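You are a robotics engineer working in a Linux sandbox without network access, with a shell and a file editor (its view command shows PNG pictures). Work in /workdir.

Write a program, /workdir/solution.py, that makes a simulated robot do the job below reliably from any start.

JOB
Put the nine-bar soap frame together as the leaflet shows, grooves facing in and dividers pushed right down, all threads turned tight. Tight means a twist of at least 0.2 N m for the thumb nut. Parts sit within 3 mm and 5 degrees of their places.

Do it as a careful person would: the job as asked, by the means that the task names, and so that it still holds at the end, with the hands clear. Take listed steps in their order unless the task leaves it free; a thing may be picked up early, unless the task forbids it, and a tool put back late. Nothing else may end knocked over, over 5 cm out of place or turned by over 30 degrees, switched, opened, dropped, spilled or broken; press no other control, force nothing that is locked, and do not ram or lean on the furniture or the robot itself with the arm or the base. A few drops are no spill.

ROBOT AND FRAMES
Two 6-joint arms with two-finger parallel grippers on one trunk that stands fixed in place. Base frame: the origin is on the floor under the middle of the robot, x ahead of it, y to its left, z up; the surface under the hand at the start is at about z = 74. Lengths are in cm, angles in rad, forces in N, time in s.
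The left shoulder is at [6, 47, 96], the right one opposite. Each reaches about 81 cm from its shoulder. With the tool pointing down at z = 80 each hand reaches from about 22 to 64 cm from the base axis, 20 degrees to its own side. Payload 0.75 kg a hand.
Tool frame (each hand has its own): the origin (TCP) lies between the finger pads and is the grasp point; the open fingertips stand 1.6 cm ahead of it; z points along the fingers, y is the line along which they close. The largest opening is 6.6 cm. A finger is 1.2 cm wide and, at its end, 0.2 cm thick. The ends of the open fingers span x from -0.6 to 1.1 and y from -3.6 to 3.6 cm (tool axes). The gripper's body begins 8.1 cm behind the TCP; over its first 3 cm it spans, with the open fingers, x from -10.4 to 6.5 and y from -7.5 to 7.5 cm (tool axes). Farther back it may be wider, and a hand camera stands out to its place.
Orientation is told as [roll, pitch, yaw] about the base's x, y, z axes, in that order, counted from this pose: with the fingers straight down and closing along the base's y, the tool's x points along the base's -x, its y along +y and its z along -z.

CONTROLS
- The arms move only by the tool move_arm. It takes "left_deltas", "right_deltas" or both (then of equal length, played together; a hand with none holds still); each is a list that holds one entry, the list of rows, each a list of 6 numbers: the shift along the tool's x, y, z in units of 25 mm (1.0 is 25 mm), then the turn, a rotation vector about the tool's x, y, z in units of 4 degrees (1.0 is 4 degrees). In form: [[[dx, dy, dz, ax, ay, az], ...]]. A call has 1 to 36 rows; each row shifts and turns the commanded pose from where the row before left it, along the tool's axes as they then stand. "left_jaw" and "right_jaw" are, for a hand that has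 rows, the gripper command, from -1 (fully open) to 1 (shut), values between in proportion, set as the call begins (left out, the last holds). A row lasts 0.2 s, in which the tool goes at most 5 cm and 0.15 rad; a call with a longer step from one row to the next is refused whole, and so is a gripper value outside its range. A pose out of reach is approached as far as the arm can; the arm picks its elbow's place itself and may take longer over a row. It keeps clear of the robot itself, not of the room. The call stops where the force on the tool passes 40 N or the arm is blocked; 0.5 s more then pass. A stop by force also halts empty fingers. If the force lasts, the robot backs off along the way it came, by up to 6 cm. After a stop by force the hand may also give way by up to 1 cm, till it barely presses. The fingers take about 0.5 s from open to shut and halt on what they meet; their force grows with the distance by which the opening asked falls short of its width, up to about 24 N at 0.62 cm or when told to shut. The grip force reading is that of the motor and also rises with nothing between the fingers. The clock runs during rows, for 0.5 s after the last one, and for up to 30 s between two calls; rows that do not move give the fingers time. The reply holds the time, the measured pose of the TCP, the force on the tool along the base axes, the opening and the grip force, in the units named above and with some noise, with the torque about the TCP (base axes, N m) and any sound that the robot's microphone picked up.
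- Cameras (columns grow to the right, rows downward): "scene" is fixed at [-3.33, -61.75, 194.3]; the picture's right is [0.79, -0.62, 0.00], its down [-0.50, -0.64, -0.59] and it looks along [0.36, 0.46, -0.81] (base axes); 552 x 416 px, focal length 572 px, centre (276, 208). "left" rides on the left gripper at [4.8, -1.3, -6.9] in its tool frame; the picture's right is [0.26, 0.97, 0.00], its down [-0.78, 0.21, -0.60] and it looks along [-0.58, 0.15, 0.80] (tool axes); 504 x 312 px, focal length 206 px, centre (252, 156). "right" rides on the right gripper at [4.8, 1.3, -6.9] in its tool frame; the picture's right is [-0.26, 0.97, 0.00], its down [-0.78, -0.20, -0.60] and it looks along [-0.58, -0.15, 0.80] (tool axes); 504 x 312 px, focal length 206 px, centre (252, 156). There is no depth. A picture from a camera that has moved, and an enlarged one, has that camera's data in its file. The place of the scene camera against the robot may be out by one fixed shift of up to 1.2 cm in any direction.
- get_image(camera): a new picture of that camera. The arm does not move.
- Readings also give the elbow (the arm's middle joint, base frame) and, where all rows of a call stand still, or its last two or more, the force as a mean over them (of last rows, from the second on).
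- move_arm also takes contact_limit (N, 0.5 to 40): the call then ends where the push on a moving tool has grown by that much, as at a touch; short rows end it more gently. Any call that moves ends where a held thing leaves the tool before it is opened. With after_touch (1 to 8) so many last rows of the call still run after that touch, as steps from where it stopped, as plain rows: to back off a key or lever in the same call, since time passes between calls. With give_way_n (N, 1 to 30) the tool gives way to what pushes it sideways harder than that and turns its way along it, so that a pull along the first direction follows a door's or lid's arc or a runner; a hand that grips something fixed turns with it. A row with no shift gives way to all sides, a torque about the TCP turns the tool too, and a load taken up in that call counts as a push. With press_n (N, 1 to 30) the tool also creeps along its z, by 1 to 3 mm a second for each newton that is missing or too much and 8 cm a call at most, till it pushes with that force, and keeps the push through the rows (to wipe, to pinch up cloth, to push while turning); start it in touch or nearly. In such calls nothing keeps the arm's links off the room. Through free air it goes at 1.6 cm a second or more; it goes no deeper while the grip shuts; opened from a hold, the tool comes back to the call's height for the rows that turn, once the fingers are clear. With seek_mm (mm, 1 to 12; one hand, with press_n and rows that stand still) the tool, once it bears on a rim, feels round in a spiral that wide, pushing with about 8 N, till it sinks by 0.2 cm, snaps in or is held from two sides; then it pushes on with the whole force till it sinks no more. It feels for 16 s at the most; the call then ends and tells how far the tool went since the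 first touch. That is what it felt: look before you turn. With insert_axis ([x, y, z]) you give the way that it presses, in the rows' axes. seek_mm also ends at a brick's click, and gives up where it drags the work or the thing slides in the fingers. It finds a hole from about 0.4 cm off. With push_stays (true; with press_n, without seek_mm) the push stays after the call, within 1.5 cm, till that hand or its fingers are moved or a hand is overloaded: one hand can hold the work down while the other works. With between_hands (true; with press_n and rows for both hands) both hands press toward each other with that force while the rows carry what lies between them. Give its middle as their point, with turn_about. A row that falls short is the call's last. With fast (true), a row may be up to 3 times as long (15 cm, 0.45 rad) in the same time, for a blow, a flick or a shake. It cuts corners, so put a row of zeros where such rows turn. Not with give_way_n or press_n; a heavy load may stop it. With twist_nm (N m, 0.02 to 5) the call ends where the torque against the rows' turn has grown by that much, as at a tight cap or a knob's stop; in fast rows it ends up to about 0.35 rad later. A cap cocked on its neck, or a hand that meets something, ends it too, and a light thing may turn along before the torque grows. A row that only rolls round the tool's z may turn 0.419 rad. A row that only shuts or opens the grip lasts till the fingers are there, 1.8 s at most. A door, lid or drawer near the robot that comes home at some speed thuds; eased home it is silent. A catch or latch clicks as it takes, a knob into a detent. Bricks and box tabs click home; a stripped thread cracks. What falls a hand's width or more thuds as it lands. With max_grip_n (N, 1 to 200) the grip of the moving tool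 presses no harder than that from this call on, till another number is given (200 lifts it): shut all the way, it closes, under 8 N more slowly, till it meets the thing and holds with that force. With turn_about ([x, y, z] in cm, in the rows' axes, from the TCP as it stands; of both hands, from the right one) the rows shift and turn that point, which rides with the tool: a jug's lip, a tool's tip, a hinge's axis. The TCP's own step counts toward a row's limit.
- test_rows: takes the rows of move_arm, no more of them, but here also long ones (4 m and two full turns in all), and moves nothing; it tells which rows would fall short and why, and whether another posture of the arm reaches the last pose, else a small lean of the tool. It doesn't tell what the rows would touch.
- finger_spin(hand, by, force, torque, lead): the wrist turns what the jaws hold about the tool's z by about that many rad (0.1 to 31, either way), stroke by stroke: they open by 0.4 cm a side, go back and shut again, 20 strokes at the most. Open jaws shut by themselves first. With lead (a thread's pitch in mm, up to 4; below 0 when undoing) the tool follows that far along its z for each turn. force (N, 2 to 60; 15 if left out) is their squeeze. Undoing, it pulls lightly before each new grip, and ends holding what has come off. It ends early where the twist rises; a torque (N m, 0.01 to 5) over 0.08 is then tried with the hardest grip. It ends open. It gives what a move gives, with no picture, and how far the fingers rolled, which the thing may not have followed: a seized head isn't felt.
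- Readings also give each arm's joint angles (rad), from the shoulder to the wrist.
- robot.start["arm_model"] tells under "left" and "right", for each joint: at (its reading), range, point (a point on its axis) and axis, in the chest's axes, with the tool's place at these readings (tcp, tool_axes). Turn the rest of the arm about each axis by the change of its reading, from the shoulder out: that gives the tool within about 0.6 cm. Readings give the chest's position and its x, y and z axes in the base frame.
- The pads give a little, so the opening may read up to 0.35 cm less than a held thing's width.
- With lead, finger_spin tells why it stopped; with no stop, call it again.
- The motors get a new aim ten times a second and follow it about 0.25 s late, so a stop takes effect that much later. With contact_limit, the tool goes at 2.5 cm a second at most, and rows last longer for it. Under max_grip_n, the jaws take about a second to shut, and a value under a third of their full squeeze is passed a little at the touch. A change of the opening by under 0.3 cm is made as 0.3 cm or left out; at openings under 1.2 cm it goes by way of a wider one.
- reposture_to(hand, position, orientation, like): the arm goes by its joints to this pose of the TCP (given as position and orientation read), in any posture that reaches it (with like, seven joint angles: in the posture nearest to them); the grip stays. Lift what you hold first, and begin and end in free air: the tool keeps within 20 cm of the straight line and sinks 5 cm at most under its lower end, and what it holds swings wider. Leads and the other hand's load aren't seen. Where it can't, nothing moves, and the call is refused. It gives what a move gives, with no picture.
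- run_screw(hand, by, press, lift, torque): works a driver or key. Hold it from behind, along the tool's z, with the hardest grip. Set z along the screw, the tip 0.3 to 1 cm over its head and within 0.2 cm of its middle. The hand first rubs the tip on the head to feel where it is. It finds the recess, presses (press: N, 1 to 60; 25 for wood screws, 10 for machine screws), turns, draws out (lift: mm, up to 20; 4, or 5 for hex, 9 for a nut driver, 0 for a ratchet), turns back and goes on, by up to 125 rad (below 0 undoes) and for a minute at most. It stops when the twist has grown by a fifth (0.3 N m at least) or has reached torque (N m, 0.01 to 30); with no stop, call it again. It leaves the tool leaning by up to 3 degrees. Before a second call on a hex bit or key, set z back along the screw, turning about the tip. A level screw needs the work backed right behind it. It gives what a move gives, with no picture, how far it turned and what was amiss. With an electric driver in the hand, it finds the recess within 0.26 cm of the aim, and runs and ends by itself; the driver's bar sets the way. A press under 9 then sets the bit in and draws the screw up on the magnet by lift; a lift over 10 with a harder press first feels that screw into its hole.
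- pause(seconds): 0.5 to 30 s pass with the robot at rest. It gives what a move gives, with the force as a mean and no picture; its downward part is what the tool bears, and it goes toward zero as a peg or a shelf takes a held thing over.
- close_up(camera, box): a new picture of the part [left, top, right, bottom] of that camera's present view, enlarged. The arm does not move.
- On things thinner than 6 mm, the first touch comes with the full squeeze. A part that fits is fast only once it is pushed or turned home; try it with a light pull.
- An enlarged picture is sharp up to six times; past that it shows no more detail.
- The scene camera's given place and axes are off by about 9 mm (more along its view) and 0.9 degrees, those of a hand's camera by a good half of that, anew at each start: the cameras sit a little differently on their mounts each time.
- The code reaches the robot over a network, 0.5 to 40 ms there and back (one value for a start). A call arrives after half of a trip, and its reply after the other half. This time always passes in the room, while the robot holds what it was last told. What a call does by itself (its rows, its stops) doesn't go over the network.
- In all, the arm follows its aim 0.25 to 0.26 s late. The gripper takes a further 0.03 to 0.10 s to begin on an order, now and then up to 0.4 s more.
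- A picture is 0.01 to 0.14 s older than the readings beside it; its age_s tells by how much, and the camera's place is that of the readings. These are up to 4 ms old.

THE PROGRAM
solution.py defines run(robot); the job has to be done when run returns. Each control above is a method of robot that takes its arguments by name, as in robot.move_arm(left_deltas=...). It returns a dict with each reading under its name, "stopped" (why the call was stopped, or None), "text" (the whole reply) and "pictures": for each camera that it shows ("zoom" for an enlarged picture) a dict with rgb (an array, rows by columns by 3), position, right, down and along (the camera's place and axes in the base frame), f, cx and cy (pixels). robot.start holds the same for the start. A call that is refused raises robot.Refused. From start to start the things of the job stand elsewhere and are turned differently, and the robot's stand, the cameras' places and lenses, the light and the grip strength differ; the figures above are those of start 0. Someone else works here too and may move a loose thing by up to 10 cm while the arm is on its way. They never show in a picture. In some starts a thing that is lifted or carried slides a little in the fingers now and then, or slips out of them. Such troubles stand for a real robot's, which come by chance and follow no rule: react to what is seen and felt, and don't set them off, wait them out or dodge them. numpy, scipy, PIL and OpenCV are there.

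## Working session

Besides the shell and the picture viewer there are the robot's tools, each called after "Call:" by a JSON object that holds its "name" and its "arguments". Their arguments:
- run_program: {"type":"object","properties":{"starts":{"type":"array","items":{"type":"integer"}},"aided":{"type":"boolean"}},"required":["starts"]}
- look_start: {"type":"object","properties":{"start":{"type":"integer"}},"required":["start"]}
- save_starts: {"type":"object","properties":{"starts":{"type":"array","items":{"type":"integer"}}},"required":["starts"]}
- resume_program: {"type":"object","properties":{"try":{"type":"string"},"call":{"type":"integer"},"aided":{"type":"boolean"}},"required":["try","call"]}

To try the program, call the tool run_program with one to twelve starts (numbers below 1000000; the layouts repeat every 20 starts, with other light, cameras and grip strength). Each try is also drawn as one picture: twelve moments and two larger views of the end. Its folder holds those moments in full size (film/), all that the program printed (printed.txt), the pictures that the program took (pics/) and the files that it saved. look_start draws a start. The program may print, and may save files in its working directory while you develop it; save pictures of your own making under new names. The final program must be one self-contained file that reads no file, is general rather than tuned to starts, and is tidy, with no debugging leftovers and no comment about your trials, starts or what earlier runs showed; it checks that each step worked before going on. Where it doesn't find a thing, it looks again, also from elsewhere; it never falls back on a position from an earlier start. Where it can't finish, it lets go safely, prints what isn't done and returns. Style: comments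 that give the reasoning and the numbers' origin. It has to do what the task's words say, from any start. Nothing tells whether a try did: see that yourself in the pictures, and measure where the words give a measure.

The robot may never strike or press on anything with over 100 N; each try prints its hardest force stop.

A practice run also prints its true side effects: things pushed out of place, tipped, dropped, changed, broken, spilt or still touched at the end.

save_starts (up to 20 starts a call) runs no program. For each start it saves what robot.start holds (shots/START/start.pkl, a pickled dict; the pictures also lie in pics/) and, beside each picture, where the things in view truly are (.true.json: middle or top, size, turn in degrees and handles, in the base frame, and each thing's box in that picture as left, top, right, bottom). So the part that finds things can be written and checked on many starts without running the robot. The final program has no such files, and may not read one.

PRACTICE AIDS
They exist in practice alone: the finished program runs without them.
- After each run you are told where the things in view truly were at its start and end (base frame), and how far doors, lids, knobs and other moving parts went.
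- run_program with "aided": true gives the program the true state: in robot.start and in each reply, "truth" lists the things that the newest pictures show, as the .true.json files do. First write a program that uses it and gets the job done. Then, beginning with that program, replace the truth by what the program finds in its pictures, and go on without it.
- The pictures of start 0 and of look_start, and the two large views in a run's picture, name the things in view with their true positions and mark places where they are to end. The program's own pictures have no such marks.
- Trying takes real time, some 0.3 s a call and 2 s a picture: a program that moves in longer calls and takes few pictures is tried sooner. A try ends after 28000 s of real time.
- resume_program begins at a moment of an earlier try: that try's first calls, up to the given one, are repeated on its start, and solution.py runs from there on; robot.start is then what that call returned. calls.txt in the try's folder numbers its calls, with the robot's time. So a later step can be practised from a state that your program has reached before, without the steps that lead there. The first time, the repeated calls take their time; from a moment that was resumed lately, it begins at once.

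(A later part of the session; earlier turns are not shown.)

```bash
cd /workdir && cat src/c_vision.py
```

```text
# ---------------------------------------------------------------------------------------------
# Seeing: the models' edges are drawn into each picture and pulled onto the picture's edges
# ---------------------------------------------------------------------------------------------

# Look of each material on a level face: log brightness, log red/green, log blue/green.
LOOKS = np.array([
    (5.20, 0.08, -0.18),    # table
    (5.45, 0.00, 0.00),     # white
    (4.65, 0.27, -0.28),    # brown
    (5.00, 0.15, -0.47),    # yellow
    (4.90, 0.16, -0.29),    # rack
    (5.00, -0.27, 0.19),    # blue
    (5.05, 0.55, 0.14),     # pink
    (4.30, 0.19, -0.55),    # groove
    (4.30, -0.02, 0.03),    # black
    (4.90, 0.00, 0.00),     # steel
    (3.40, 0.20, -0.20),    # hole
    (3.70, 0.02, -0.02),    # finger
    (4.30, 0.04, -0.08),    # void: the floor and the robot's platform, of any brightness
    (3.70, 0.00, 0.00)])    # hidden
UPRIGHT_SHADE = np.array([-0.55, 0.06, -0.12])      # an upright face is darker, and tinged by the table
LOOK_SPREAD = np.array([0.35, 0.06, 0.08])
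GAMMA = 2.0
TINGE = 0.3
REVERSED = 0.5


def look_of(rgb):
    """Brightness and hue as logarithms, so that exposure and cast drop out of any difference."""
    logs = np.log(rgb + 8.0)
    return np.stack([np.log(rgb.mean(-1) + 8.0), logs[..., 0] - logs[..., 1], logs[..., 2] - logs[..., 1]], -1)


def sample(image, points):
    points = points.astype(np.float32)
    return cv2.remap(image, points[..., 0], points[..., 1], cv2.INTER_LINEAR, borderMode=cv2.BORDER_REPLICATE)


@contextlib.contextmanager
def posed(stance):
    """For a while, the arms' models stand as they did for an earlier picture, or as they are planned to."""
    now = [(arm, arm.q, arm.width) for arm, _, _ in stance]
    for arm, q, width in stance:
        arm.stand(q, width)
    try:
        yield
    finally:
        for arm, q, width in now:
            arm.stand(q, width)


def in_turn(views):
    """Goes through pictures, or their marks, with the arms' models standing as they did for each."""
    for view in views:
        with posed(view.stance):
            yield view


class View:
    """One picture, plain or enlarged, and the camera (x right, y down, z along) that took it."""

    def __init__(self, picture, camera, stance=()):
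        self.camera, self.stance = camera, stance
        self.rgb = np.asarray(picture['rgb'], np.float32)
        self.f = picture['f']
        self.centre = np.array([picture['cx'], picture['cy']]) - 0.5
        self.size = np.array(self.rgb.shape[1::-1])
        self.blurred = {}

    def looks(self, blur):
        sigma = round(1.2 * blur) / 2
        if sigma not in self.blurred:
            self.blurred[sigma] = look_of(cv2.GaussianBlur(self.rgb, (0, 0), sigma))
        return self.blurred[sigma]

    def halved(self):
        half = copy.copy(self)
        half.size, half.f, half.centre = self.size // 2, self.f / 2, (self.centre - 0.5) / 2
        even = self.rgb[:2 * half.size[1], :2 * half.size[0]]
        half.rgb = cv2.resize(even, tuple(half.size), interpolation=cv2.INTER_AREA)
        return half

    def pixels(self, in_camera):
        return self.f * in_camera[..., :2] / np.maximum(in_camera[..., 2:], 1e-3) + self.centre

    def project(self, points):
        return self.pixels(apply(inverse(self.camera.T), points))

    def rays(self, pixels):
        flat_part = (np.asarray(pixels, float) - self.centre) / self.f
        return np.concatenate([flat_part, np.ones_like(flat_part[..., :1])], -1)

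    def on_level(self, pixels, z):
        T = self.camera.T
        rays = self.rays(pixels) @ T[:3, :3].T
        return T[:3, 3] + rays * ((z - T[2, 3]) / np.minimum(rays[..., 2:], -1e-3))

    def inside(self, pixels, margin=0):
        return np.all((pixels >= margin) & (pixels <= self.size - 1 - margin), axis=-1)

    def cast(self, pixels, bodies):
        """Depth, material and face normal (camera axes) of what the models show at these pixels."""
        to_camera = inverse(self.camera.T)
        rays = self.rays(pixels)
        up = to_camera[:3, 2]
        depth = (TABLE_Z - self.camera.at[2]) / np.minimum(rays @ up, -1e-3)
        tint, normal = np.full(len(rays), TABLE), np.tile(up, (len(rays), 1))
        low, high = pixels.min(0), pixels.max(0)
        for body in bodies:
            T = to_camera @ body.T
            for solid in body.shape.solids:
                corners = apply(T, solid.corners)
                if corners[:, 2].max() < 0.5:
                    continue
                near = np.arange(len(rays))
                if corners[:, 2].min() > 0.5:
                    drawn = self.pixels(corners)
                    a, b = drawn.min(0), drawn.max(0)
                    if (a > high).any() or (b < low).any():
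                        continue
                    near = np.flatnonzero((pixels[:, 0] >= a[0]) & (pixels[:, 0] <= b[0])
                                          & (pixels[:, 1] >= a[1]) & (pixels[:, 1] <= b[1]))
                normals = solid.normals @ T[:3, :3].T
                slope = rays[near] @ normals.T
                t = (solid.offsets + normals @ T[:3, 3]) / np.where(np.abs(slope) < 1e-9, 1e-9, slope)
                entries = np.where(slope < 0, t, -1e9)
                entry, leave = entries.max(1, initial=-1e9), np.where(slope >= 0, t, 1e9).min(1, initial=1e9)
                hit = (entry < leave) & (entry > 0.5) & (entry < depth[near])
                if hit.any():
                    depth[near[hit]], tint[near[hit]] = entry[hit], solid.tint
                    normal[near[hit]] = normals[entries[hit].argmax(1)]
        return depth, tint, normal


class Marks:
    """Points on the visible edges of some bodies in one view, with the contrast expected there."""

    def __init__(self, view, bodies, scene, spacing=6.0):
        self.view, self.stance, self.bodies = view, view.stance, list(bodies)
        to_camera = inverse(view.camera.T)
        found = [self.spread(k, to_camera @ body.T, spacing) for k, body in enumerate(self.bodies)]
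        self.owner, self.local, self.points, along, self.edge = (np.concatenate(column) for column in zip(*found))
        self.count = len(self.owner)
        if not self.count:
            return
        pixels = view.pixels(self.points)
        tangent = view.pixels(self.points + 0.01 * along) - pixels
        tangent /= norm(tangent, axis=1, keepdims=True) + 1e-12
        self.normal = tangent[:, ::-1] * (1, -1)
        # Rays just beside a point tell whether it is seen; rays farther out, what lies either side.
        beside = pixels + np.array([-0.05, 0.05, -1.8, 1.8])[:, None, None] * self.normal
        depth, tint, face = (a.reshape(4, self.count, *a.shape[1:]) for a in view.cast(beside.reshape(-1, 2), scene))
        gap = depth[:2] - self.points[:, 2]
        seen = (gap.min(0) > -0.08) & (np.abs(gap).min(0) < 0.08)
        bent = np.sum(face[0] * face[1], axis=1) < 0.8
        real = (tint[0] != tint[1]) | bent | (np.abs(gap).max(0) > 0.25)
        clean = (tint[0] == tint[2]) & (tint[1] == tint[3]) & (tint != HIDDEN).all(0)
        clean &= (np.sum(face[:2] * face[2:], axis=2) > 0.8).all(0) | (tint[0] != tint[1])
        upright = (1 - np.clip(face[2:] @ to_camera[:3, 2], 0, 1)) * (tint[2:] < STEEL)
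        looks = LOOKS[tint[2:]] + UPRIGHT_SHADE * upright[..., None]
        self.contrast, self.crease = looks[1] - looks[0], tint[2] == tint[3]
        # Where an upright face meets something else, each tinges the other, and the step in hue is smaller.
        self.contrast[:, 1:] *= 1 - TINGE * upright.max(0)[:, None] * ~self.crease[:, None]
        # The hue of something nearly black tells little.
        dark = np.clip(np.exp(4.9 - looks[..., :1].min(0)), 1.0, 3.5)
        self.spreads = LOOK_SPREAD * dark ** (0.2, 1.0, 1.0)
        self.spreads[(tint[2:] == VOID).any(0), 0] *= 3
        keep = seen & real & clean & (norm(self.contrast / self.spreads, axis=1) > 0.9)
        for name in ('owner', 'local', 'points', 'normal', 'contrast', 'spreads', 'crease', 'edge'):
            setattr(self, name, getattr(self, name)[keep])
        self.count = int(keep.sum())

    def spread(self, index, T, spacing):
        view, solids = self.view, self.bodies[index].shape.solids
        ends = np.concatenate([solid.corners[solid.edges] for solid in solids])
        in_camera = apply(T, ends)
        depth = np.maximum(in_camera[..., 2].mean(1), 3.0)
        length = norm(ends[:, 1] - ends[:, 0], axis=1) * view.f / depth
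        counts = np.where(length > 1.0, np.clip(np.round(length / spacing), 1, 300), 0).astype(int)
        edge = np.repeat(np.arange(len(ends)), counts)
        part = ((np.arange(len(edge)) - np.repeat(np.cumsum(counts) - counts, counts) + 0.5) / counts[edge])[:, None]
        local = ends[edge, 0] * (1 - part) + ends[edge, 1] * part
        points = apply(T, local)
        ok = (points[:, 2] > 1.5) & view.inside(view.pixels(points), 4)
        # The fingers' model is true only as their own hand's camera sees them.
        ok &= solids[0].tint != FINGER or self.bodies[index].parent is view.camera.parent
        along = (in_camera[:, 1] - in_camera[:, 0])[edge[ok]]
        return np.full(ok.sum(), index), local[ok], points[ok], along, edge[ok] + 1000 * index

    def world(self):
        points = np.empty_like(self.local)
        for k, body in enumerate(self.bodies):
            points[self.owner == k] = apply(body.T, self.local[self.owner == k])
        return points

    def likeness(self, contrast):
        """0 to 1: how well a measured contrast agrees with the expected one, in kind and in size."""
        expected, measured = (self.contrast / self.spreads)[:, None], contrast / self.spreads[:, None]
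        share = np.sum(measured * expected, -1) / np.sum(expected ** 2, -1)
        # Shade may deepen a step in brightness, and blur may wash out half of a step in hue.
        light = np.maximum(np.abs(measured[..., 0] - 1.3 * expected[..., 0]) - 0.6 * np.abs(expected[..., 0]), 0)
        hue, own = measured[..., 1:], expected[..., 1:]
        depth = np.clip(np.sum(hue * own, -1) / (np.sum(own ** 2, -1) + 1e-6), 0.5, 1.4)
        miss = light ** 2 + np.sum((hue - depth[..., None] * own) ** 2, -1) / (1 + 0.03 * np.sum(own ** 2, -1))
        return np.clip(share / 0.4, 0, 1) / (1 + (miss / 3.0) ** 2)

    def search(self, reach):
        """Look across each mark, reach pixels either way, for the few edges that could be its own."""
        self.origin = self.view.project(self.world())
        limit = np.broadcast_to(reach, self.count)[:, None] + 0.5
        steps = np.arange(-int(limit.max()) - 3, int(limit.max()) + 4)
        line = self.origin[:, None] + steps[None, :, None] * self.normal[:, None]
        tangent = (self.normal[:, ::-1] * (-1, 1))[:, None]
        colours = sum(sample(self.view.rgb, line + k * tangent) for k in (-1.3, 0, 1.3)) / 3
        # The lens blurs the light itself, so an edge lies midway only with the gamma taken out.
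        light = 255 * (colours / 255) ** GAMMA
        slope = norm(light[:, 2:] - light[:, :-2], axis=2)
        before, here, after = slope[:, :-2], slope[:, 1:-1], slope[:, 2:]
        looks = look_of(colours)
        contrast = looks[:, 4:] - looks[:, :-4]
        merit = self.likeness(contrast)
        # Light from the white base can make an upright face brighter than the top.
        merit = np.maximum(merit, REVERSED * self.crease[:, None] * self.likeness(-contrast))
        merit *= (here >= before) & (here > after) & self.view.inside(line[:, 2:-2], 2) & (np.abs(steps[2:-2]) <= limit)
        # A shadow's border is soft: it spreads its change over more pixels than a real edge.
        sharp = here / (norm(light[:, 4:] - light[:, :-4], axis=2) + 2.0)
        merit *= np.clip((sharp - 0.3) / 0.3, 0, 1)
        place = steps[2:-2] + 0.5 * (before - after) / np.minimum(before - 2 * here + after, -1e-6)
        best = np.argsort(-merit, axis=1)[:, :4]
        self.places, self.merits = np.take_along_axis(place, best, 1), np.take_along_axis(merit, best, 1)

    def misses(self, width):
        """Distance from each mark to its most likely edge, and the trust in that pairing."""
        now = np.sum((self.view.project(self.world()) - self.origin) * self.normal, axis=1)
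        miss = self.places - now[:, None]
        trust = self.merits / (1 + (miss / np.reshape(width, (-1, 1))) ** 2) ** 2
        best = trust.argmax(1)[:, None]
        miss, top = np.take_along_axis(miss, best, 1)[:, 0], np.take_along_axis(trust, best, 1)[:, 0]
        return miss, top * top / (trust.sum(1) + 1e-9)

    def errors(self):
        """Error in pixels shared by the marks of one edge: 0.4 in the picture, 0.2 mm in the model."""
        return np.hypot(0.4, 0.02 * self.view.f / self.points[:, 2])

    def hits(self):
        miss, trust = self.misses(3 * self.errors())
        return (np.abs(miss) < 2.5 * self.errors()) & (trust > 0.12)

    def pulls(self):
        """How far each mark moves across its edge for a shift along each of the base frame's axes."""
        C = self.view.camera.T
        p = apply(inverse(C), self.world())
        return np.c_[self.normal, -np.sum(self.normal * p[:, :2], axis=1) / p[:, 2]] * self.view.f / p[:, 2:] @ C[:3, :3].T

    def slopes(self, free):
        """How far each mark moves across its edge for each of the numbers that place the free bodies."""
        points, across = self.world(), self.pulls()
        chains, camera_chain = [body.chain() for body in self.bodies], self.view.camera.chain()
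        J = np.zeros((self.count, 6 * len(free)))
        for k, body in enumerate(free):
            sign = np.array([body in chain for chain in chains], float)[self.owner] - (body in camera_chain)
            if sign.any():
                T = body.T
                moment = np.cross(points - T[:3, 3], across)
                J[:, 6 * k:6 * k + 6] = sign[:, None] * np.c_[across @ T[:3, :3], moment @ T[:3, :3]] @ body.twists()
        return J


class Support(collections.namedtuple('Support', 'share weakest count')):
    """The share of a thing's marks that lie on an edge, that share in its worst direction, and the number of marks."""

    @property
    def worth(self):
        return min(self.share, self.weakest + 0.15)


def support(marked, group):
    """How well a group of bodies fits. One that has slid along itself still fits with most marks, but not in that direction."""
    hits, pulls = [np.zeros(0)], [np.zeros((0, 3))]
    for marks in marked:
        own = np.isin(marks.owner, [k for k, body in enumerate(marks.bodies) if body in group])
        hits, pulls = hits + [marks.hit[own]], pulls + [marks.pull[own] @ group[0].T[:3, :3]]
    hits, pulls = np.concatenate(hits), np.concatenate(pulls)
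    weights = np.minimum(4 * pulls ** 2 / np.sum(pulls ** 2, axis=1, keepdims=True), 1)
    return Support(hits.sum() / max(len(hits), 1), np.min((hits @ weights + 3) / (weights.sum(0) + 4)), len(hits))


def pair_up(marked, A, beam=80):
    """Decides which edge belongs to which mark, by a beam search; A holds the marks' moves per sigma.

    Each guess takes the marks in turn, pairs them with an edge or with none, and narrows its estimate.
    """
    places, merits, errors, crowd = (np.concatenate(column) for column in zip(*(
        (marks.places, marks.merits, marks.errors(), np.bincount(marks.owner)[marks.owner] * np.bincount(marks.edge)[marks.edge])
        for marks in marked)))
    chosen = np.flatnonzero(merits[:, 0] > 0.1)
    if len(chosen) < 4:
        return np.zeros(A.shape[1])
    shuffle = np.random.default_rng(0)
    chosen = chosen[np.argsort(shuffle.exponential(size=len(chosen)) * np.sqrt(crowd[chosen]))[:60 + 50 * len(marked)]]
    squares, axes = np.linalg.eigh(A[chosen].T @ A[chosen])
    sizes, axes = np.sqrt(np.abs(squares[::-1])), axes.T[::-1]
    n = int(np.clip(np.sum(sizes > 1.0), 1, 18))
    means, spreads, scores = np.zeros((1, n)), np.eye(n)[None], np.zeros(1)
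    key = shuffle.integers(1, 10 ** 9, n)
    for i, a in zip(chosen, A[chosen] @ axes[:n].T):
        gain = spreads @ a
        variance = gain @ a + (1.5 * errors[i]) ** 2 + 0.02 ** 2 * (a @ a)
        miss = places[i] - (means @ a)[:, None]
        # Odds against a chance edge (one in 30 pixels); one mark in three may show no edge at all.
        odds = 8.0 * merits[i] * np.exp(-0.5 * miss ** 2 / variance[:, None]) / np.sqrt(variance)[:, None]
        options = (scores[:, None] + np.log(np.c_[odds + 1e-9, np.full(len(means), 0.33)])).ravel()
        order = np.argsort(-options)[:3 * beam]
        parent, pick = np.divmod(order[options[order] > options.max() - 14], odds.shape[1] + 1)
        paired = (pick < odds.shape[1]) / variance[parent]
        moved = means[parent] + gain[parent] * (paired * miss[parent, np.minimum(pick, odds.shape[1] - 1)])[:, None]
        cells = np.round(moved * sizes[:n] / np.sqrt(len(chosen)) / 1.5).astype(np.int64) @ key
        keep = np.sort(np.unique(cells, return_index=True)[1])[:beam]
        parent, g = parent[keep], gain[parent[keep]]
        spreads = spreads[parent] - g[:, :, None] * g[:, None] * paired[keep, None, None]
        means, scores = moved[keep], options[order[keep]]
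    return means[0] @ axes[:n]


def doubt(shift, angle):
    """Standard deviations of a pose along and about its own axes, from cm and degrees."""
    return np.maximum(np.r_[np.broadcast_to(shift, 3), np.broadcast_to(angle, 3) * DEG], 1e-4)


class Belief:
    """A Kalman filter over the poses of all things, arms and cameras; each picture is one update."""

    def __init__(self):
        self.bodies, self.P = [], np.zeros((0, 0))

    def part(self, body):
        k = 6 * self.bodies.index(body)
        return slice(k, k + 6)

    def doubt(self, body):
        return np.sqrt(np.diag(self.P)[self.part(body)])

    def loosen(self, body, doubts, kept=1.0, frame=None):
        """Adds doubt, told in the body's axes or in another frame's; of the old doubt the share kept stays."""
        if body not in self.bodies:
            self.bodies.append(body)
            self.P = np.pad(self.P, (0, 6))
        root = np.diag(doubts)
        if frame is not None:
            T = inverse(body.T) @ frame
            R = T[:3, :3]
            root = np.block([[R, np.cross(T[:3, 3], R.T).T], [0 * R, R]]) @ root
        part = self.part(body)
        self.P[part] *= kept
        self.P[:, part] *= kept
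        self.P[part, part] += root @ root.T

    def reset(self, body, doubts, frame=None):
        self.loosen(body, doubts, 0.0, frame)

    def forget(self, body):
        part = self.part(body)
        self.P = np.delete(np.delete(self.P, part, 0), part, 1)
        self.bodies.remove(body)

    def saved(self):
        return [body.state() for body in self.bodies], self.P.copy()

    def restore(self, saved):
        self.step_from(saved[0], np.zeros(len(self.P)))
        self.P = saved[1].copy()

    def step_from(self, states, step):
        for body, state, own in zip(self.bodies, states, step.reshape(-1, 6)):
            body.restate(state, own)

    def update(self, views, bodies, scene):
        """Fits the bodies to some pictures at once. Gives the marks of each picture that shows any."""
        states, P = self.saved()
        variances, axes = np.linalg.eigh(P)
        root = axes * np.sqrt(np.maximum(variances, 1e-12))
        scales, marked, moves = {}, [], []
        for view in in_turn(views if bodies else ()):
            marks, coarse, scale = Marks(view, bodies, scene), view, 1
            reach = np.percentile(3 * norm(marks.slopes(self.bodies) @ root, axis=1), 80) if marks.count >= 6 else 0
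            while reach > 36 * scale and scale < 4:
                coarse, scale = coarse.halved(), 2 * scale
            marks = Marks(coarse, bodies, scene, 4.0) if scale > 1 else marks
            if reach and marks.count:
                moves.append(marks.slopes(self.bodies) @ root)
                marks.search(np.clip(3.3 * norm(moves[-1], axis=1) + 2, 3, 45))
                scales[view], marked = scale, marked + [marks]
        if not marked:
            return []
        sigmas = pair_up(marked, np.vstack(moves))
        self.step_from(states, root @ sigmas)
        # Then least squares, with a window round each mark that narrows from round to round.
        for rounds in (((2.0, 2.0), (1.0, 1.5)), ((2.5, 0), (2.0, 0), (2.0, 0))):
            marked = [Marks(view, bodies, scene) for view in in_turn(scales)]
            marked = [marks for marks in marked if marks.count]
            for marks in in_turn(marked):
                marks.search(np.maximum(1.5 * np.dot(rounds[0], (1, scales[marks.view])), 3 * marks.errors()))
            for window in rounds:
                H, pull = np.eye(len(P)), 0.0
                for marks in in_turn(marked):
                    width, errors = np.dot(window, (1, scales[marks.view])), marks.errors()
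                    miss, trust = marks.misses(width * np.maximum(errors, 0.5))
                    A = marks.slopes(self.bodies) @ root
                    # An edge tells two things, where its two ends are, however many marks it bears.
                    weight = trust / (0.5 ** 2 + errors ** 2 * np.maximum(np.bincount(marks.edge, trust)[marks.edge] / 2, 1))
                    H, pull = H + A.T @ (A * weight[:, None]), pull + A.T @ (weight * (miss + A @ sigmas))
                sigmas = np.linalg.solve(H, pull + 0 * sigmas)
                self.step_from(states, root @ sigmas)
        self.P = root @ np.linalg.solve(H, root.T)
        for marks in in_turn(marked):
            marks.hit, marks.pull = marks.hits(), marks.pulls()
        return marked


def step_merits(view, bodies, scene, mover, steps, blur):
    """Tries many steps of a mover that carries the bodies. Gives each step's summed merit, and the number of marks."""
    marks = Marks(view, bodies, scene, spacing=max(5.0, 2.0 * blur))
    if not marks.count:
        return np.zeros(len(steps)), 0
    looks = view.looks(blur)
    local, to_camera = apply(inverse(mover.T), marks.world()), inverse(view.camera.T) @ mover.T
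    rotations = Rotation.from_rotvec(steps[:, 3:]).as_matrix()
    across, merits = 1.3 * blur * marks.normal[:, None], []
    for k in range(0, len(steps), 1000):
        moved = local @ rotations[k:k + 1000].transpose(0, 2, 1) + steps[k:k + 1000, None, :3]
        pixels = view.pixels(apply(to_camera, moved)).transpose(1, 0, 2)
        merit = marks.likeness(sample(looks, pixels + across) - sample(looks, pixels - across))
        merits.append(np.sum(np.where(view.inside(pixels), merit, 0.4), axis=0))
    return np.concatenate(merits), marks.count


def grid(*ranges):
    """All steps of a six-axis grid; each range is (limit, pitch), or 0 for an axis that is held."""
    axes = [np.arange(-round(r[0] / r[1]), round(r[0] / r[1]) + 1) * r[1] if r else [0.0] for r in ranges]
    return np.stack(np.meshgrid(*axes, indexing='ij'), -1).reshape(-1, 6)
```

View /workdir/view/a.png

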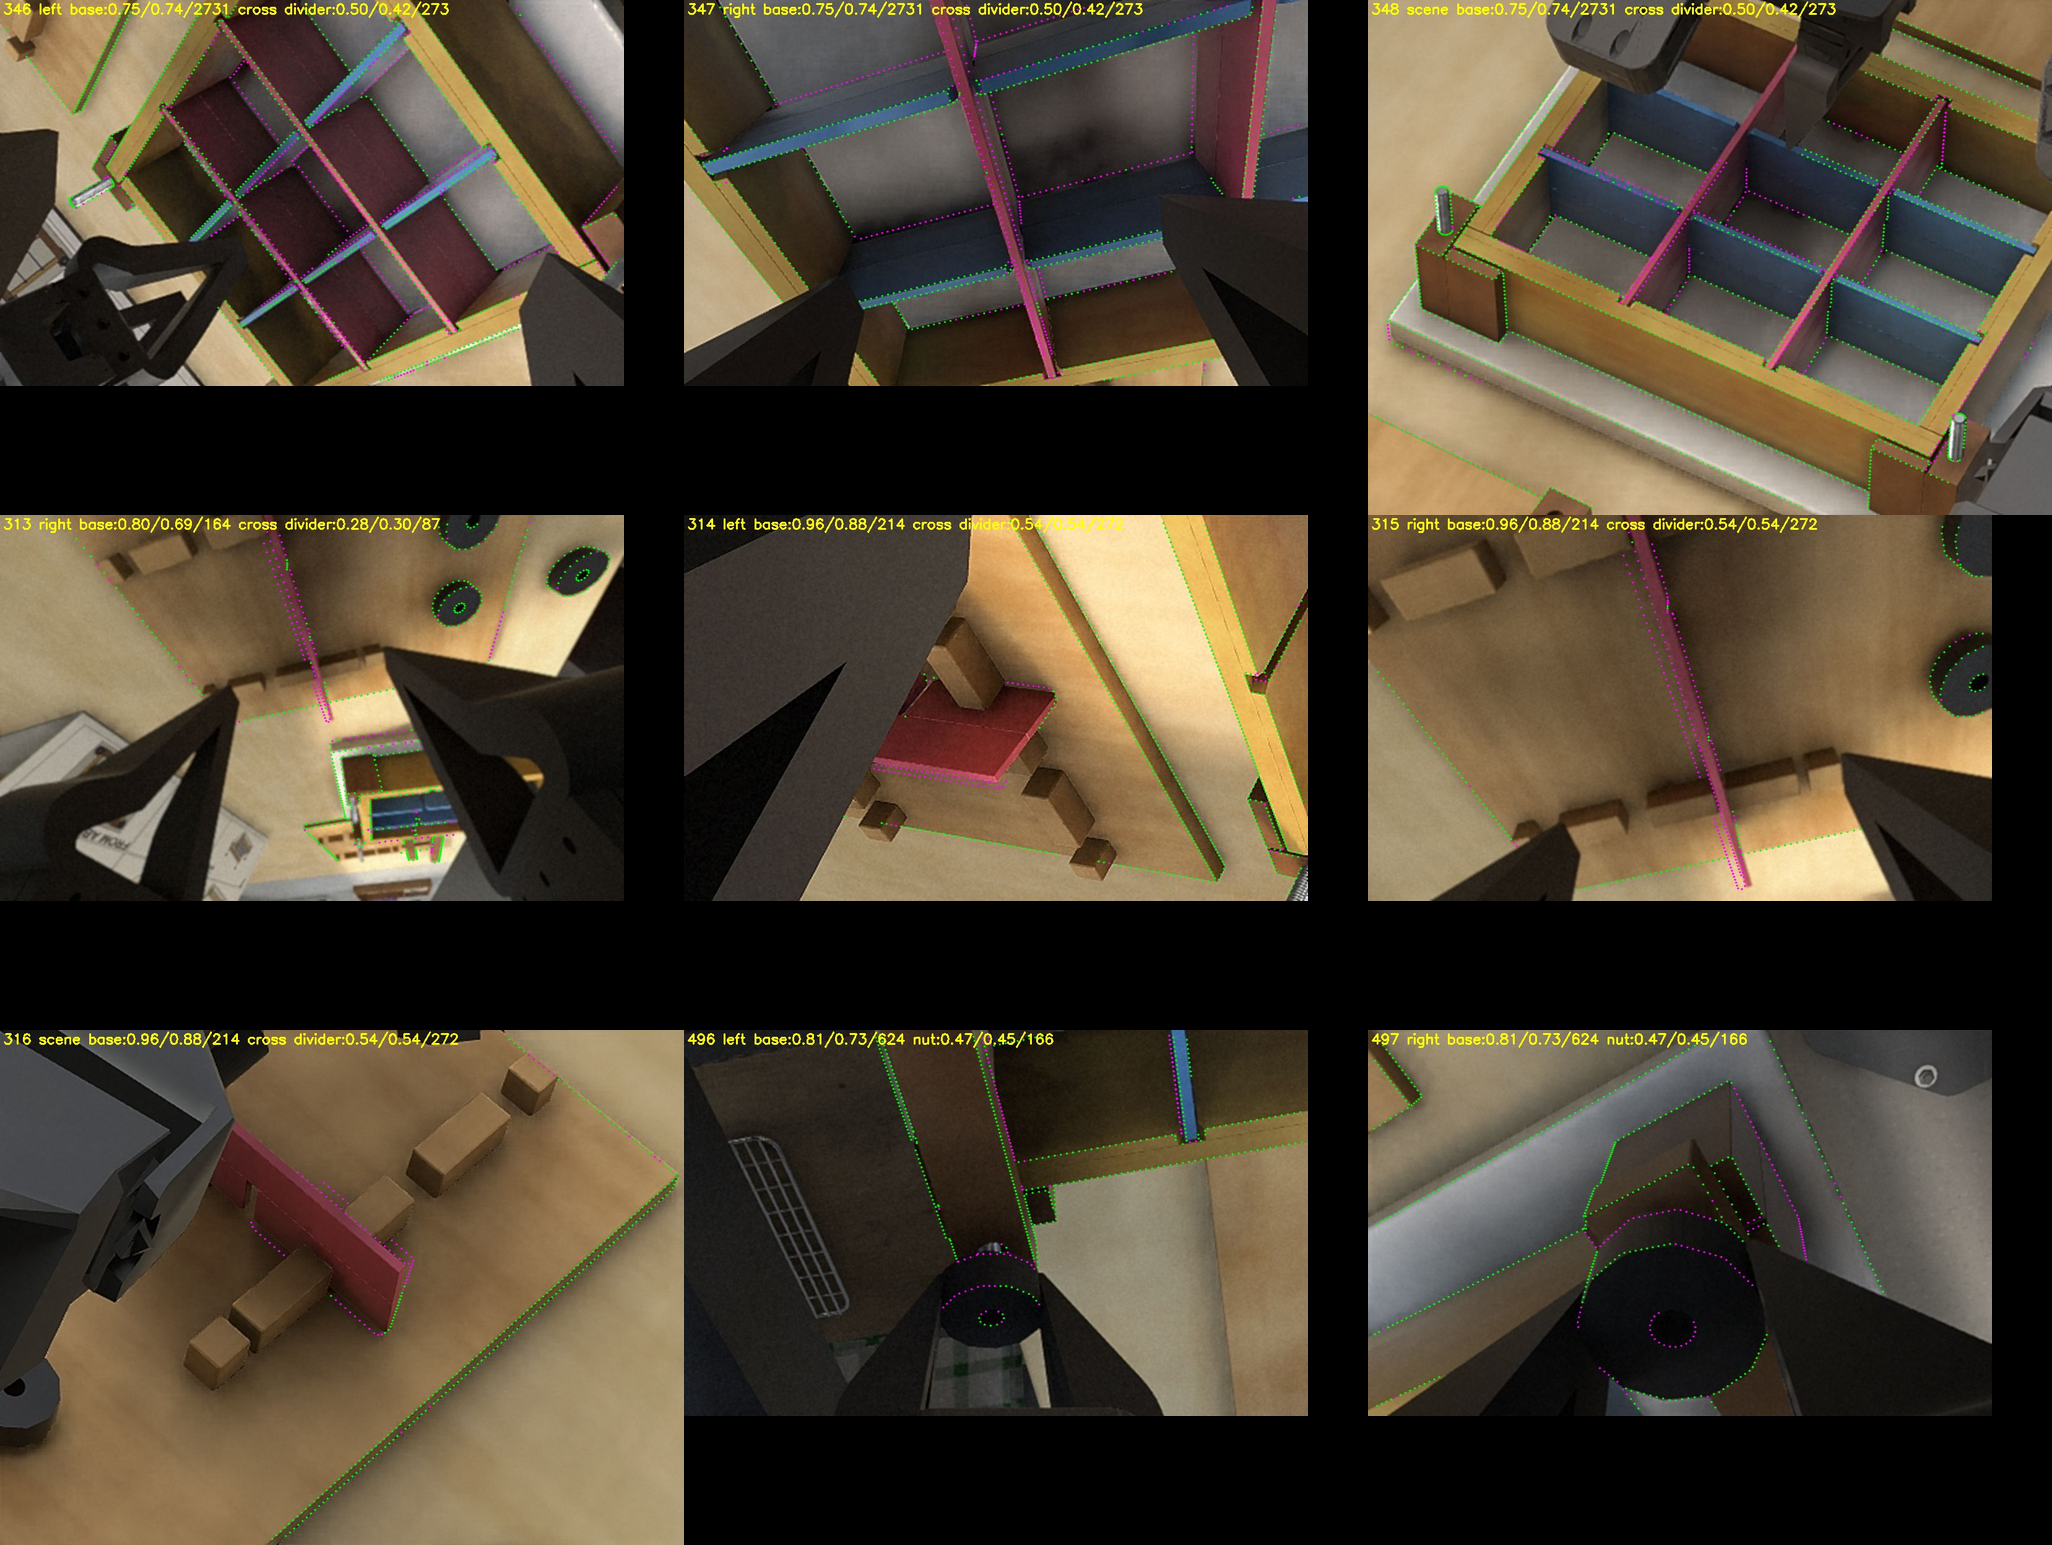

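```bash
cd /workdir && cat off.py && cat sub.py && cat dry.py && cat resume.sh && cat dist.py
```

```text
# offline: load a checkpoint as `job`
import glob,os,sys
_src=''.join(open(f).read() for f in sorted(glob.glob('/workdir/src/[a-y]_*.py')))+open('/workdir/devhook.py').read().replace("open('log.txt','w')","sys.stdout")
exec(compile(_src,'sol','exec'))
def ck(run,call): return load_job(open(glob.glob(f'/workdir/runs/*{run}*/ck{call:04d}.bin')[0],'rb').read(),None)
OFFLINE=True
from PIL import Image
class Done(Exception): pass
class Replay:
    """Plays a run's recorded replies back; at(call) sets where to go on."""
    def __init__(s,run):
        s.dir=sorted(glob.glob(f'/workdir/runs/*{run}*'))[-1];s.log={};f=open(s.dir+'/replies.pkl','rb');s.sums=None;s.stop=1e9
        while True:
            try: e=pickle.load(f)
            except EOFError: break
            s.log[e[0] if e[1]!='start' else 'start']=e
    def full(s,r):
        if s.sums is None and r['pictures']:
            p=s.dir+'/sums.pkl'
            if not os.path.exists(p): pickle.dump({int(np.asarray(Image.open(f).convert('RGB')).sum()):f for f in glob.glob(s.dir+'/pics/*.png')},open(p,'wb'))
            s.sums=pickle.load(open(p,'rb'))
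        return {**r,'pictures':{n:{**p,'rgb':np.asarray(Image.open(s.sums[p['rgb']]).convert('RGB'))} for n,p in r['pictures'].items()}}
    @property
    def start(s): return s.full(s.log['start'][3])
    def __getattr__(s,n):
        def f(**k):
            e=s.log.get(NCALL[0])
            if not e or e[1]!=n or NCALL[0]>s.stop: raise Done(f'{NCALL[0]}: asked {n}, recorded {e and e[1]}')
            return s.full(e[3])
        return f
def again(run,call=0,stop=1e9):
    """The job as at a checkpoint, with a robot that replays the run; overlays go to /tmp/ov."""
    r=Replay(run);r.stop=stop;os.makedirs('/tmp/ov',exist_ok=True);os.chdir('/tmp/ov');os.system('rm -f /tmp/ov/*')
    if not call: NCALL[0]=0;return Job(r)
    return load_job(open(f'{r.dir}/ck{call:04d}.bin','rb').read(),r)
def cks(run): return [int(f[-8:-4]) for f in sorted(glob.glob(f'/workdir/runs/*{run}*/ck*.bin'))]
Replay.Refused=ZeroDivisionError
def upgrade(j):
    if not hasattr(j,'twists'): j.twists={}
    if not hasattr(j,'trunk'):
        for a in j.arms: a.turret=Body('turret',a.shoulder);a.goal=None;a.failures=[]
        j.trunk=[Body('platform')]+[a.turret for a in j.arms];j.backdrop=[Body('floor',flat(j.front,0,74))]
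def sub(f,a,b):
    f='/workdir/'+(f if f.endswith('.py') else __import__('glob').glob(f'/workdir/src/{f}_*')[0][9:]); s=open(f).read(); assert s.count(a)==1,(f,s.count(a),a[:80]); open(f,'w').write(s.replace(a,b))
def swap(f,start,end,new):
    """replace from the text start up to (not including) the text end"""
    f='/workdir/'+(f if f.endswith('.py') else __import__('glob').glob(f'/workdir/src/{f}_*')[0][9:]); s=open(f).read(); assert s.count(start)==1,(f,s.count(start),start)
    i=s.index(start); j=len(s) if end is None else s.index(end,i+1); open(f,'w').write(s[:i]+new+s[j:])
# kinematic dry run of the whole job on true layouts: dry.py [-v] layouts...
from off import *
import json
def truth_things(start):
    seen={}
    for c in ['scene','left','right']:
        for t in json.load(open(f'/workdir/shots/{start%20}/pics/000_{c}.true.json'))['things']: seen[(t['name'],tuple(t['centre']))]=t
    return list(seen.values())
def world(start):
    ts=[t for t in truth_things(start) if t['name'] in KIND];out=[];racks={}
    for rk,k in(('long rack','long divider'),('short rack','cross divider')):
        ds=[t for t in ts if t['name']==k];m=np.mean([t['centre'] for t in ds],0)
        racks[rk]=Body(rk,flat(m[0],m[1],74,ds[0]['yaw']*DEG)@pose((0,.2,0)));out.append(racks[rk])
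    for t in ts:
        k=KIND[t['name']];tilt=t['tilt']*DEG if t['tilt']!=180 else 0
        opts=[Body(k,flat(*t['centre'],t['yaw']*DEG+(np.pi if k in('side','end') else 0)+y)@rolled(k,s*tilt)) for s in(1,-1) for y in ((0,np.pi/2) if k=='nut' else (0,))]
        b=max(opts,key=lambda b:gap([b],list(racks.values()),True))
        if k in PLATES: b.hand_to(racks['long rack' if k in('side','long divider') else 'short rack'])
        out.append(b)
    return out
import off;off.PITCH=5.0;off.MOST_TRIES=12
class Dry(Job):
    def __init__(s,st):
        class R: start=pickle.load(open(f'/workdir/shots/{st%20}/start.pkl','rb'))
        super().__init__(R);s.surveys=9;s.last={};s.out=[];s.moves=0;s.touch=None
        for b in world(st): s.add(b,doubt(.01,.01))
        s.first_yaw=yaw_of(s.base.T);racks=s.all_of('long rack','short rack');s.front=s.all_of('short rack')[0].at[0]-19.9
        s.keep_off[0].put(flat(s.front,0,74));s.keep_off+=[Body('leaflet',flat(s.front+41,np.mean([r.at[1] for r in racks]),74))]
    def note(s,*a):
        if a[0] in('plan','TROUBLE','handover','tighten','HIT','base at') or V: s.out.append(' '.join(map(str,a)))
    def checkpoint(s): pass
    def call(s,*a,**k): return {}
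    def settle(s,arm,T,within=0): s.follow({arm:[arm.joints_for(T)]})
    def play(s,aims,widths=(),rest=1,fast=False):
        s.moves+=1
        for arm,w in dict(widths).items(): arm.stand(arm.q,w)
        for arm,own in aims.items():
            if own:
                arm.stand(own[-1],arm.width);arm.aim=own[-1]
            arm.torque=-.5*arm.hand.T[:3,2]
    def follow(s,paths,widths=(),fast=False):
        for arm,path in paths.items():
            g=min(arm.gap_at(q,[b for b in s.obstacles if b.kind!='nut' and not(arm.held and (b.kind.endswith('rack') or s.base in b.chain()))],dict(widths).get(arm),table=not arm.held) for q in path)
            if g<-.05 and len(paths)==1: s.note('HIT',round(g,1),sys._getframe(2).f_code.co_name,sys._getframe(3).f_code.co_name)
        super().follow(paths,widths,fast)
    def shut_on(s,arm,part,grip): arm.stand(arm.q,grip.width)
    def picture(s,*a): return None
    def fit(s,*a,**k): return {}
    def judge(s,*a): return Support(1,1,100)
    def faces_right_way(s,*a): return True
    def measure(s,*a): return Support(1,1,100)
    def survey(s): pass
V='-v' in sys.argv
if __name__=='__main__':
  for st in [int(a) for a in sys.argv[1:] if a[0]!='-']:
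    t0=time.time();j=Dry(st);MOST_TRIES=12
    try: j.work()
    except Exception: j.out.append(traceback.format_exc()[-500:])
    costs=[l.split(' [')[0].split() for l in j.out if l.startswith('plan')]
    print(st,'done',j.progress(),'moves',j.moves,f'{time.time()-t0:.0f}s',j.base.at[:2],round(yaw_of(j.base.T)/DEG),'over',round(j.front-j.base.corners[:,0].min(),1),' '.join(c[1][0]+c[-3][0].upper()+c[-2]+('' if c[-1]=='True' else '>') for c in costs),flush=True)
    for l in dict.fromkeys(j.out):
        if V or l.startswith(('TROUBLE','HIT','Trace','handover')) or 'Error' in l: print('   ',l[:500 if 'Error' in l else 150])
#!/bin/sh
# resume.sh RUNDIR CALL [extra files]: build a solution that goes on from that checkpoint
f=$(printf "%s/ck%04d.bin" "$1" "$2"); shift; shift
echo "RESUME='$(base64 -w0 $f)'" > /tmp/resume_data.py
./build.sh devhook.py "$@" /tmp/resume_data.py
# disturbances in aided runs: things that jump with no hand near, and slips
from off import *
for d in sorted(glob.glob(f'runs/{sys.argv[1]}*')):
    r=Replay(d[5:]);prev=None;hands=None;out=[]
    for n,e in r.log.items():
        x=e[3];ts=truth_list(x)
        h=[np.array(x[a+'_position']) for a in('left','right')] if 'left_position' in x else hands
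        if x.get('stopped') and 'left the tool' in x['stopped']: out.append(f'{n} left the tool')
        if ts and prev:
            for name in {t['name'] for t in ts}:
                a=[t for t in prev if t['name']==name];b=[t for t in ts if t['name']==name]
                if len(a)!=len(b): continue
                gone=[t for t in a if all(norm(np.subtract(t['centre'],u['centre']))>.7 for u in b)]
                new=[t for t in b if all(norm(np.subtract(t['centre'],u['centre']))>.7 for u in a)]
                for t,u in zip(gone,new):
                    w=[x.get(k+'_grip_width',9) for k in('left','right')]
                    near=[norm(np.subtract(t['centre'],p)) for p in hands]
                    if not any(dd<(19 if 'base' in name else 9) and ww<3.3 for dd,ww in zip(near,w)) and min(norm(np.subtract(t['centre'],u['centre'])),99)<14 and e[1]=='move_arm':
                        out.append(f"{n} t{x['t']:.0f} {name} {t['centre']}y{t['yaw']:.0f}t{t['tilt']} -> {u['centre']}y{u['yaw']:.0f}t{u['tilt']} hands {np.round(near)} w{w}")
        prev,hands=ts or prev,h
    print(d,*out[:8],sep='\n   ')
```

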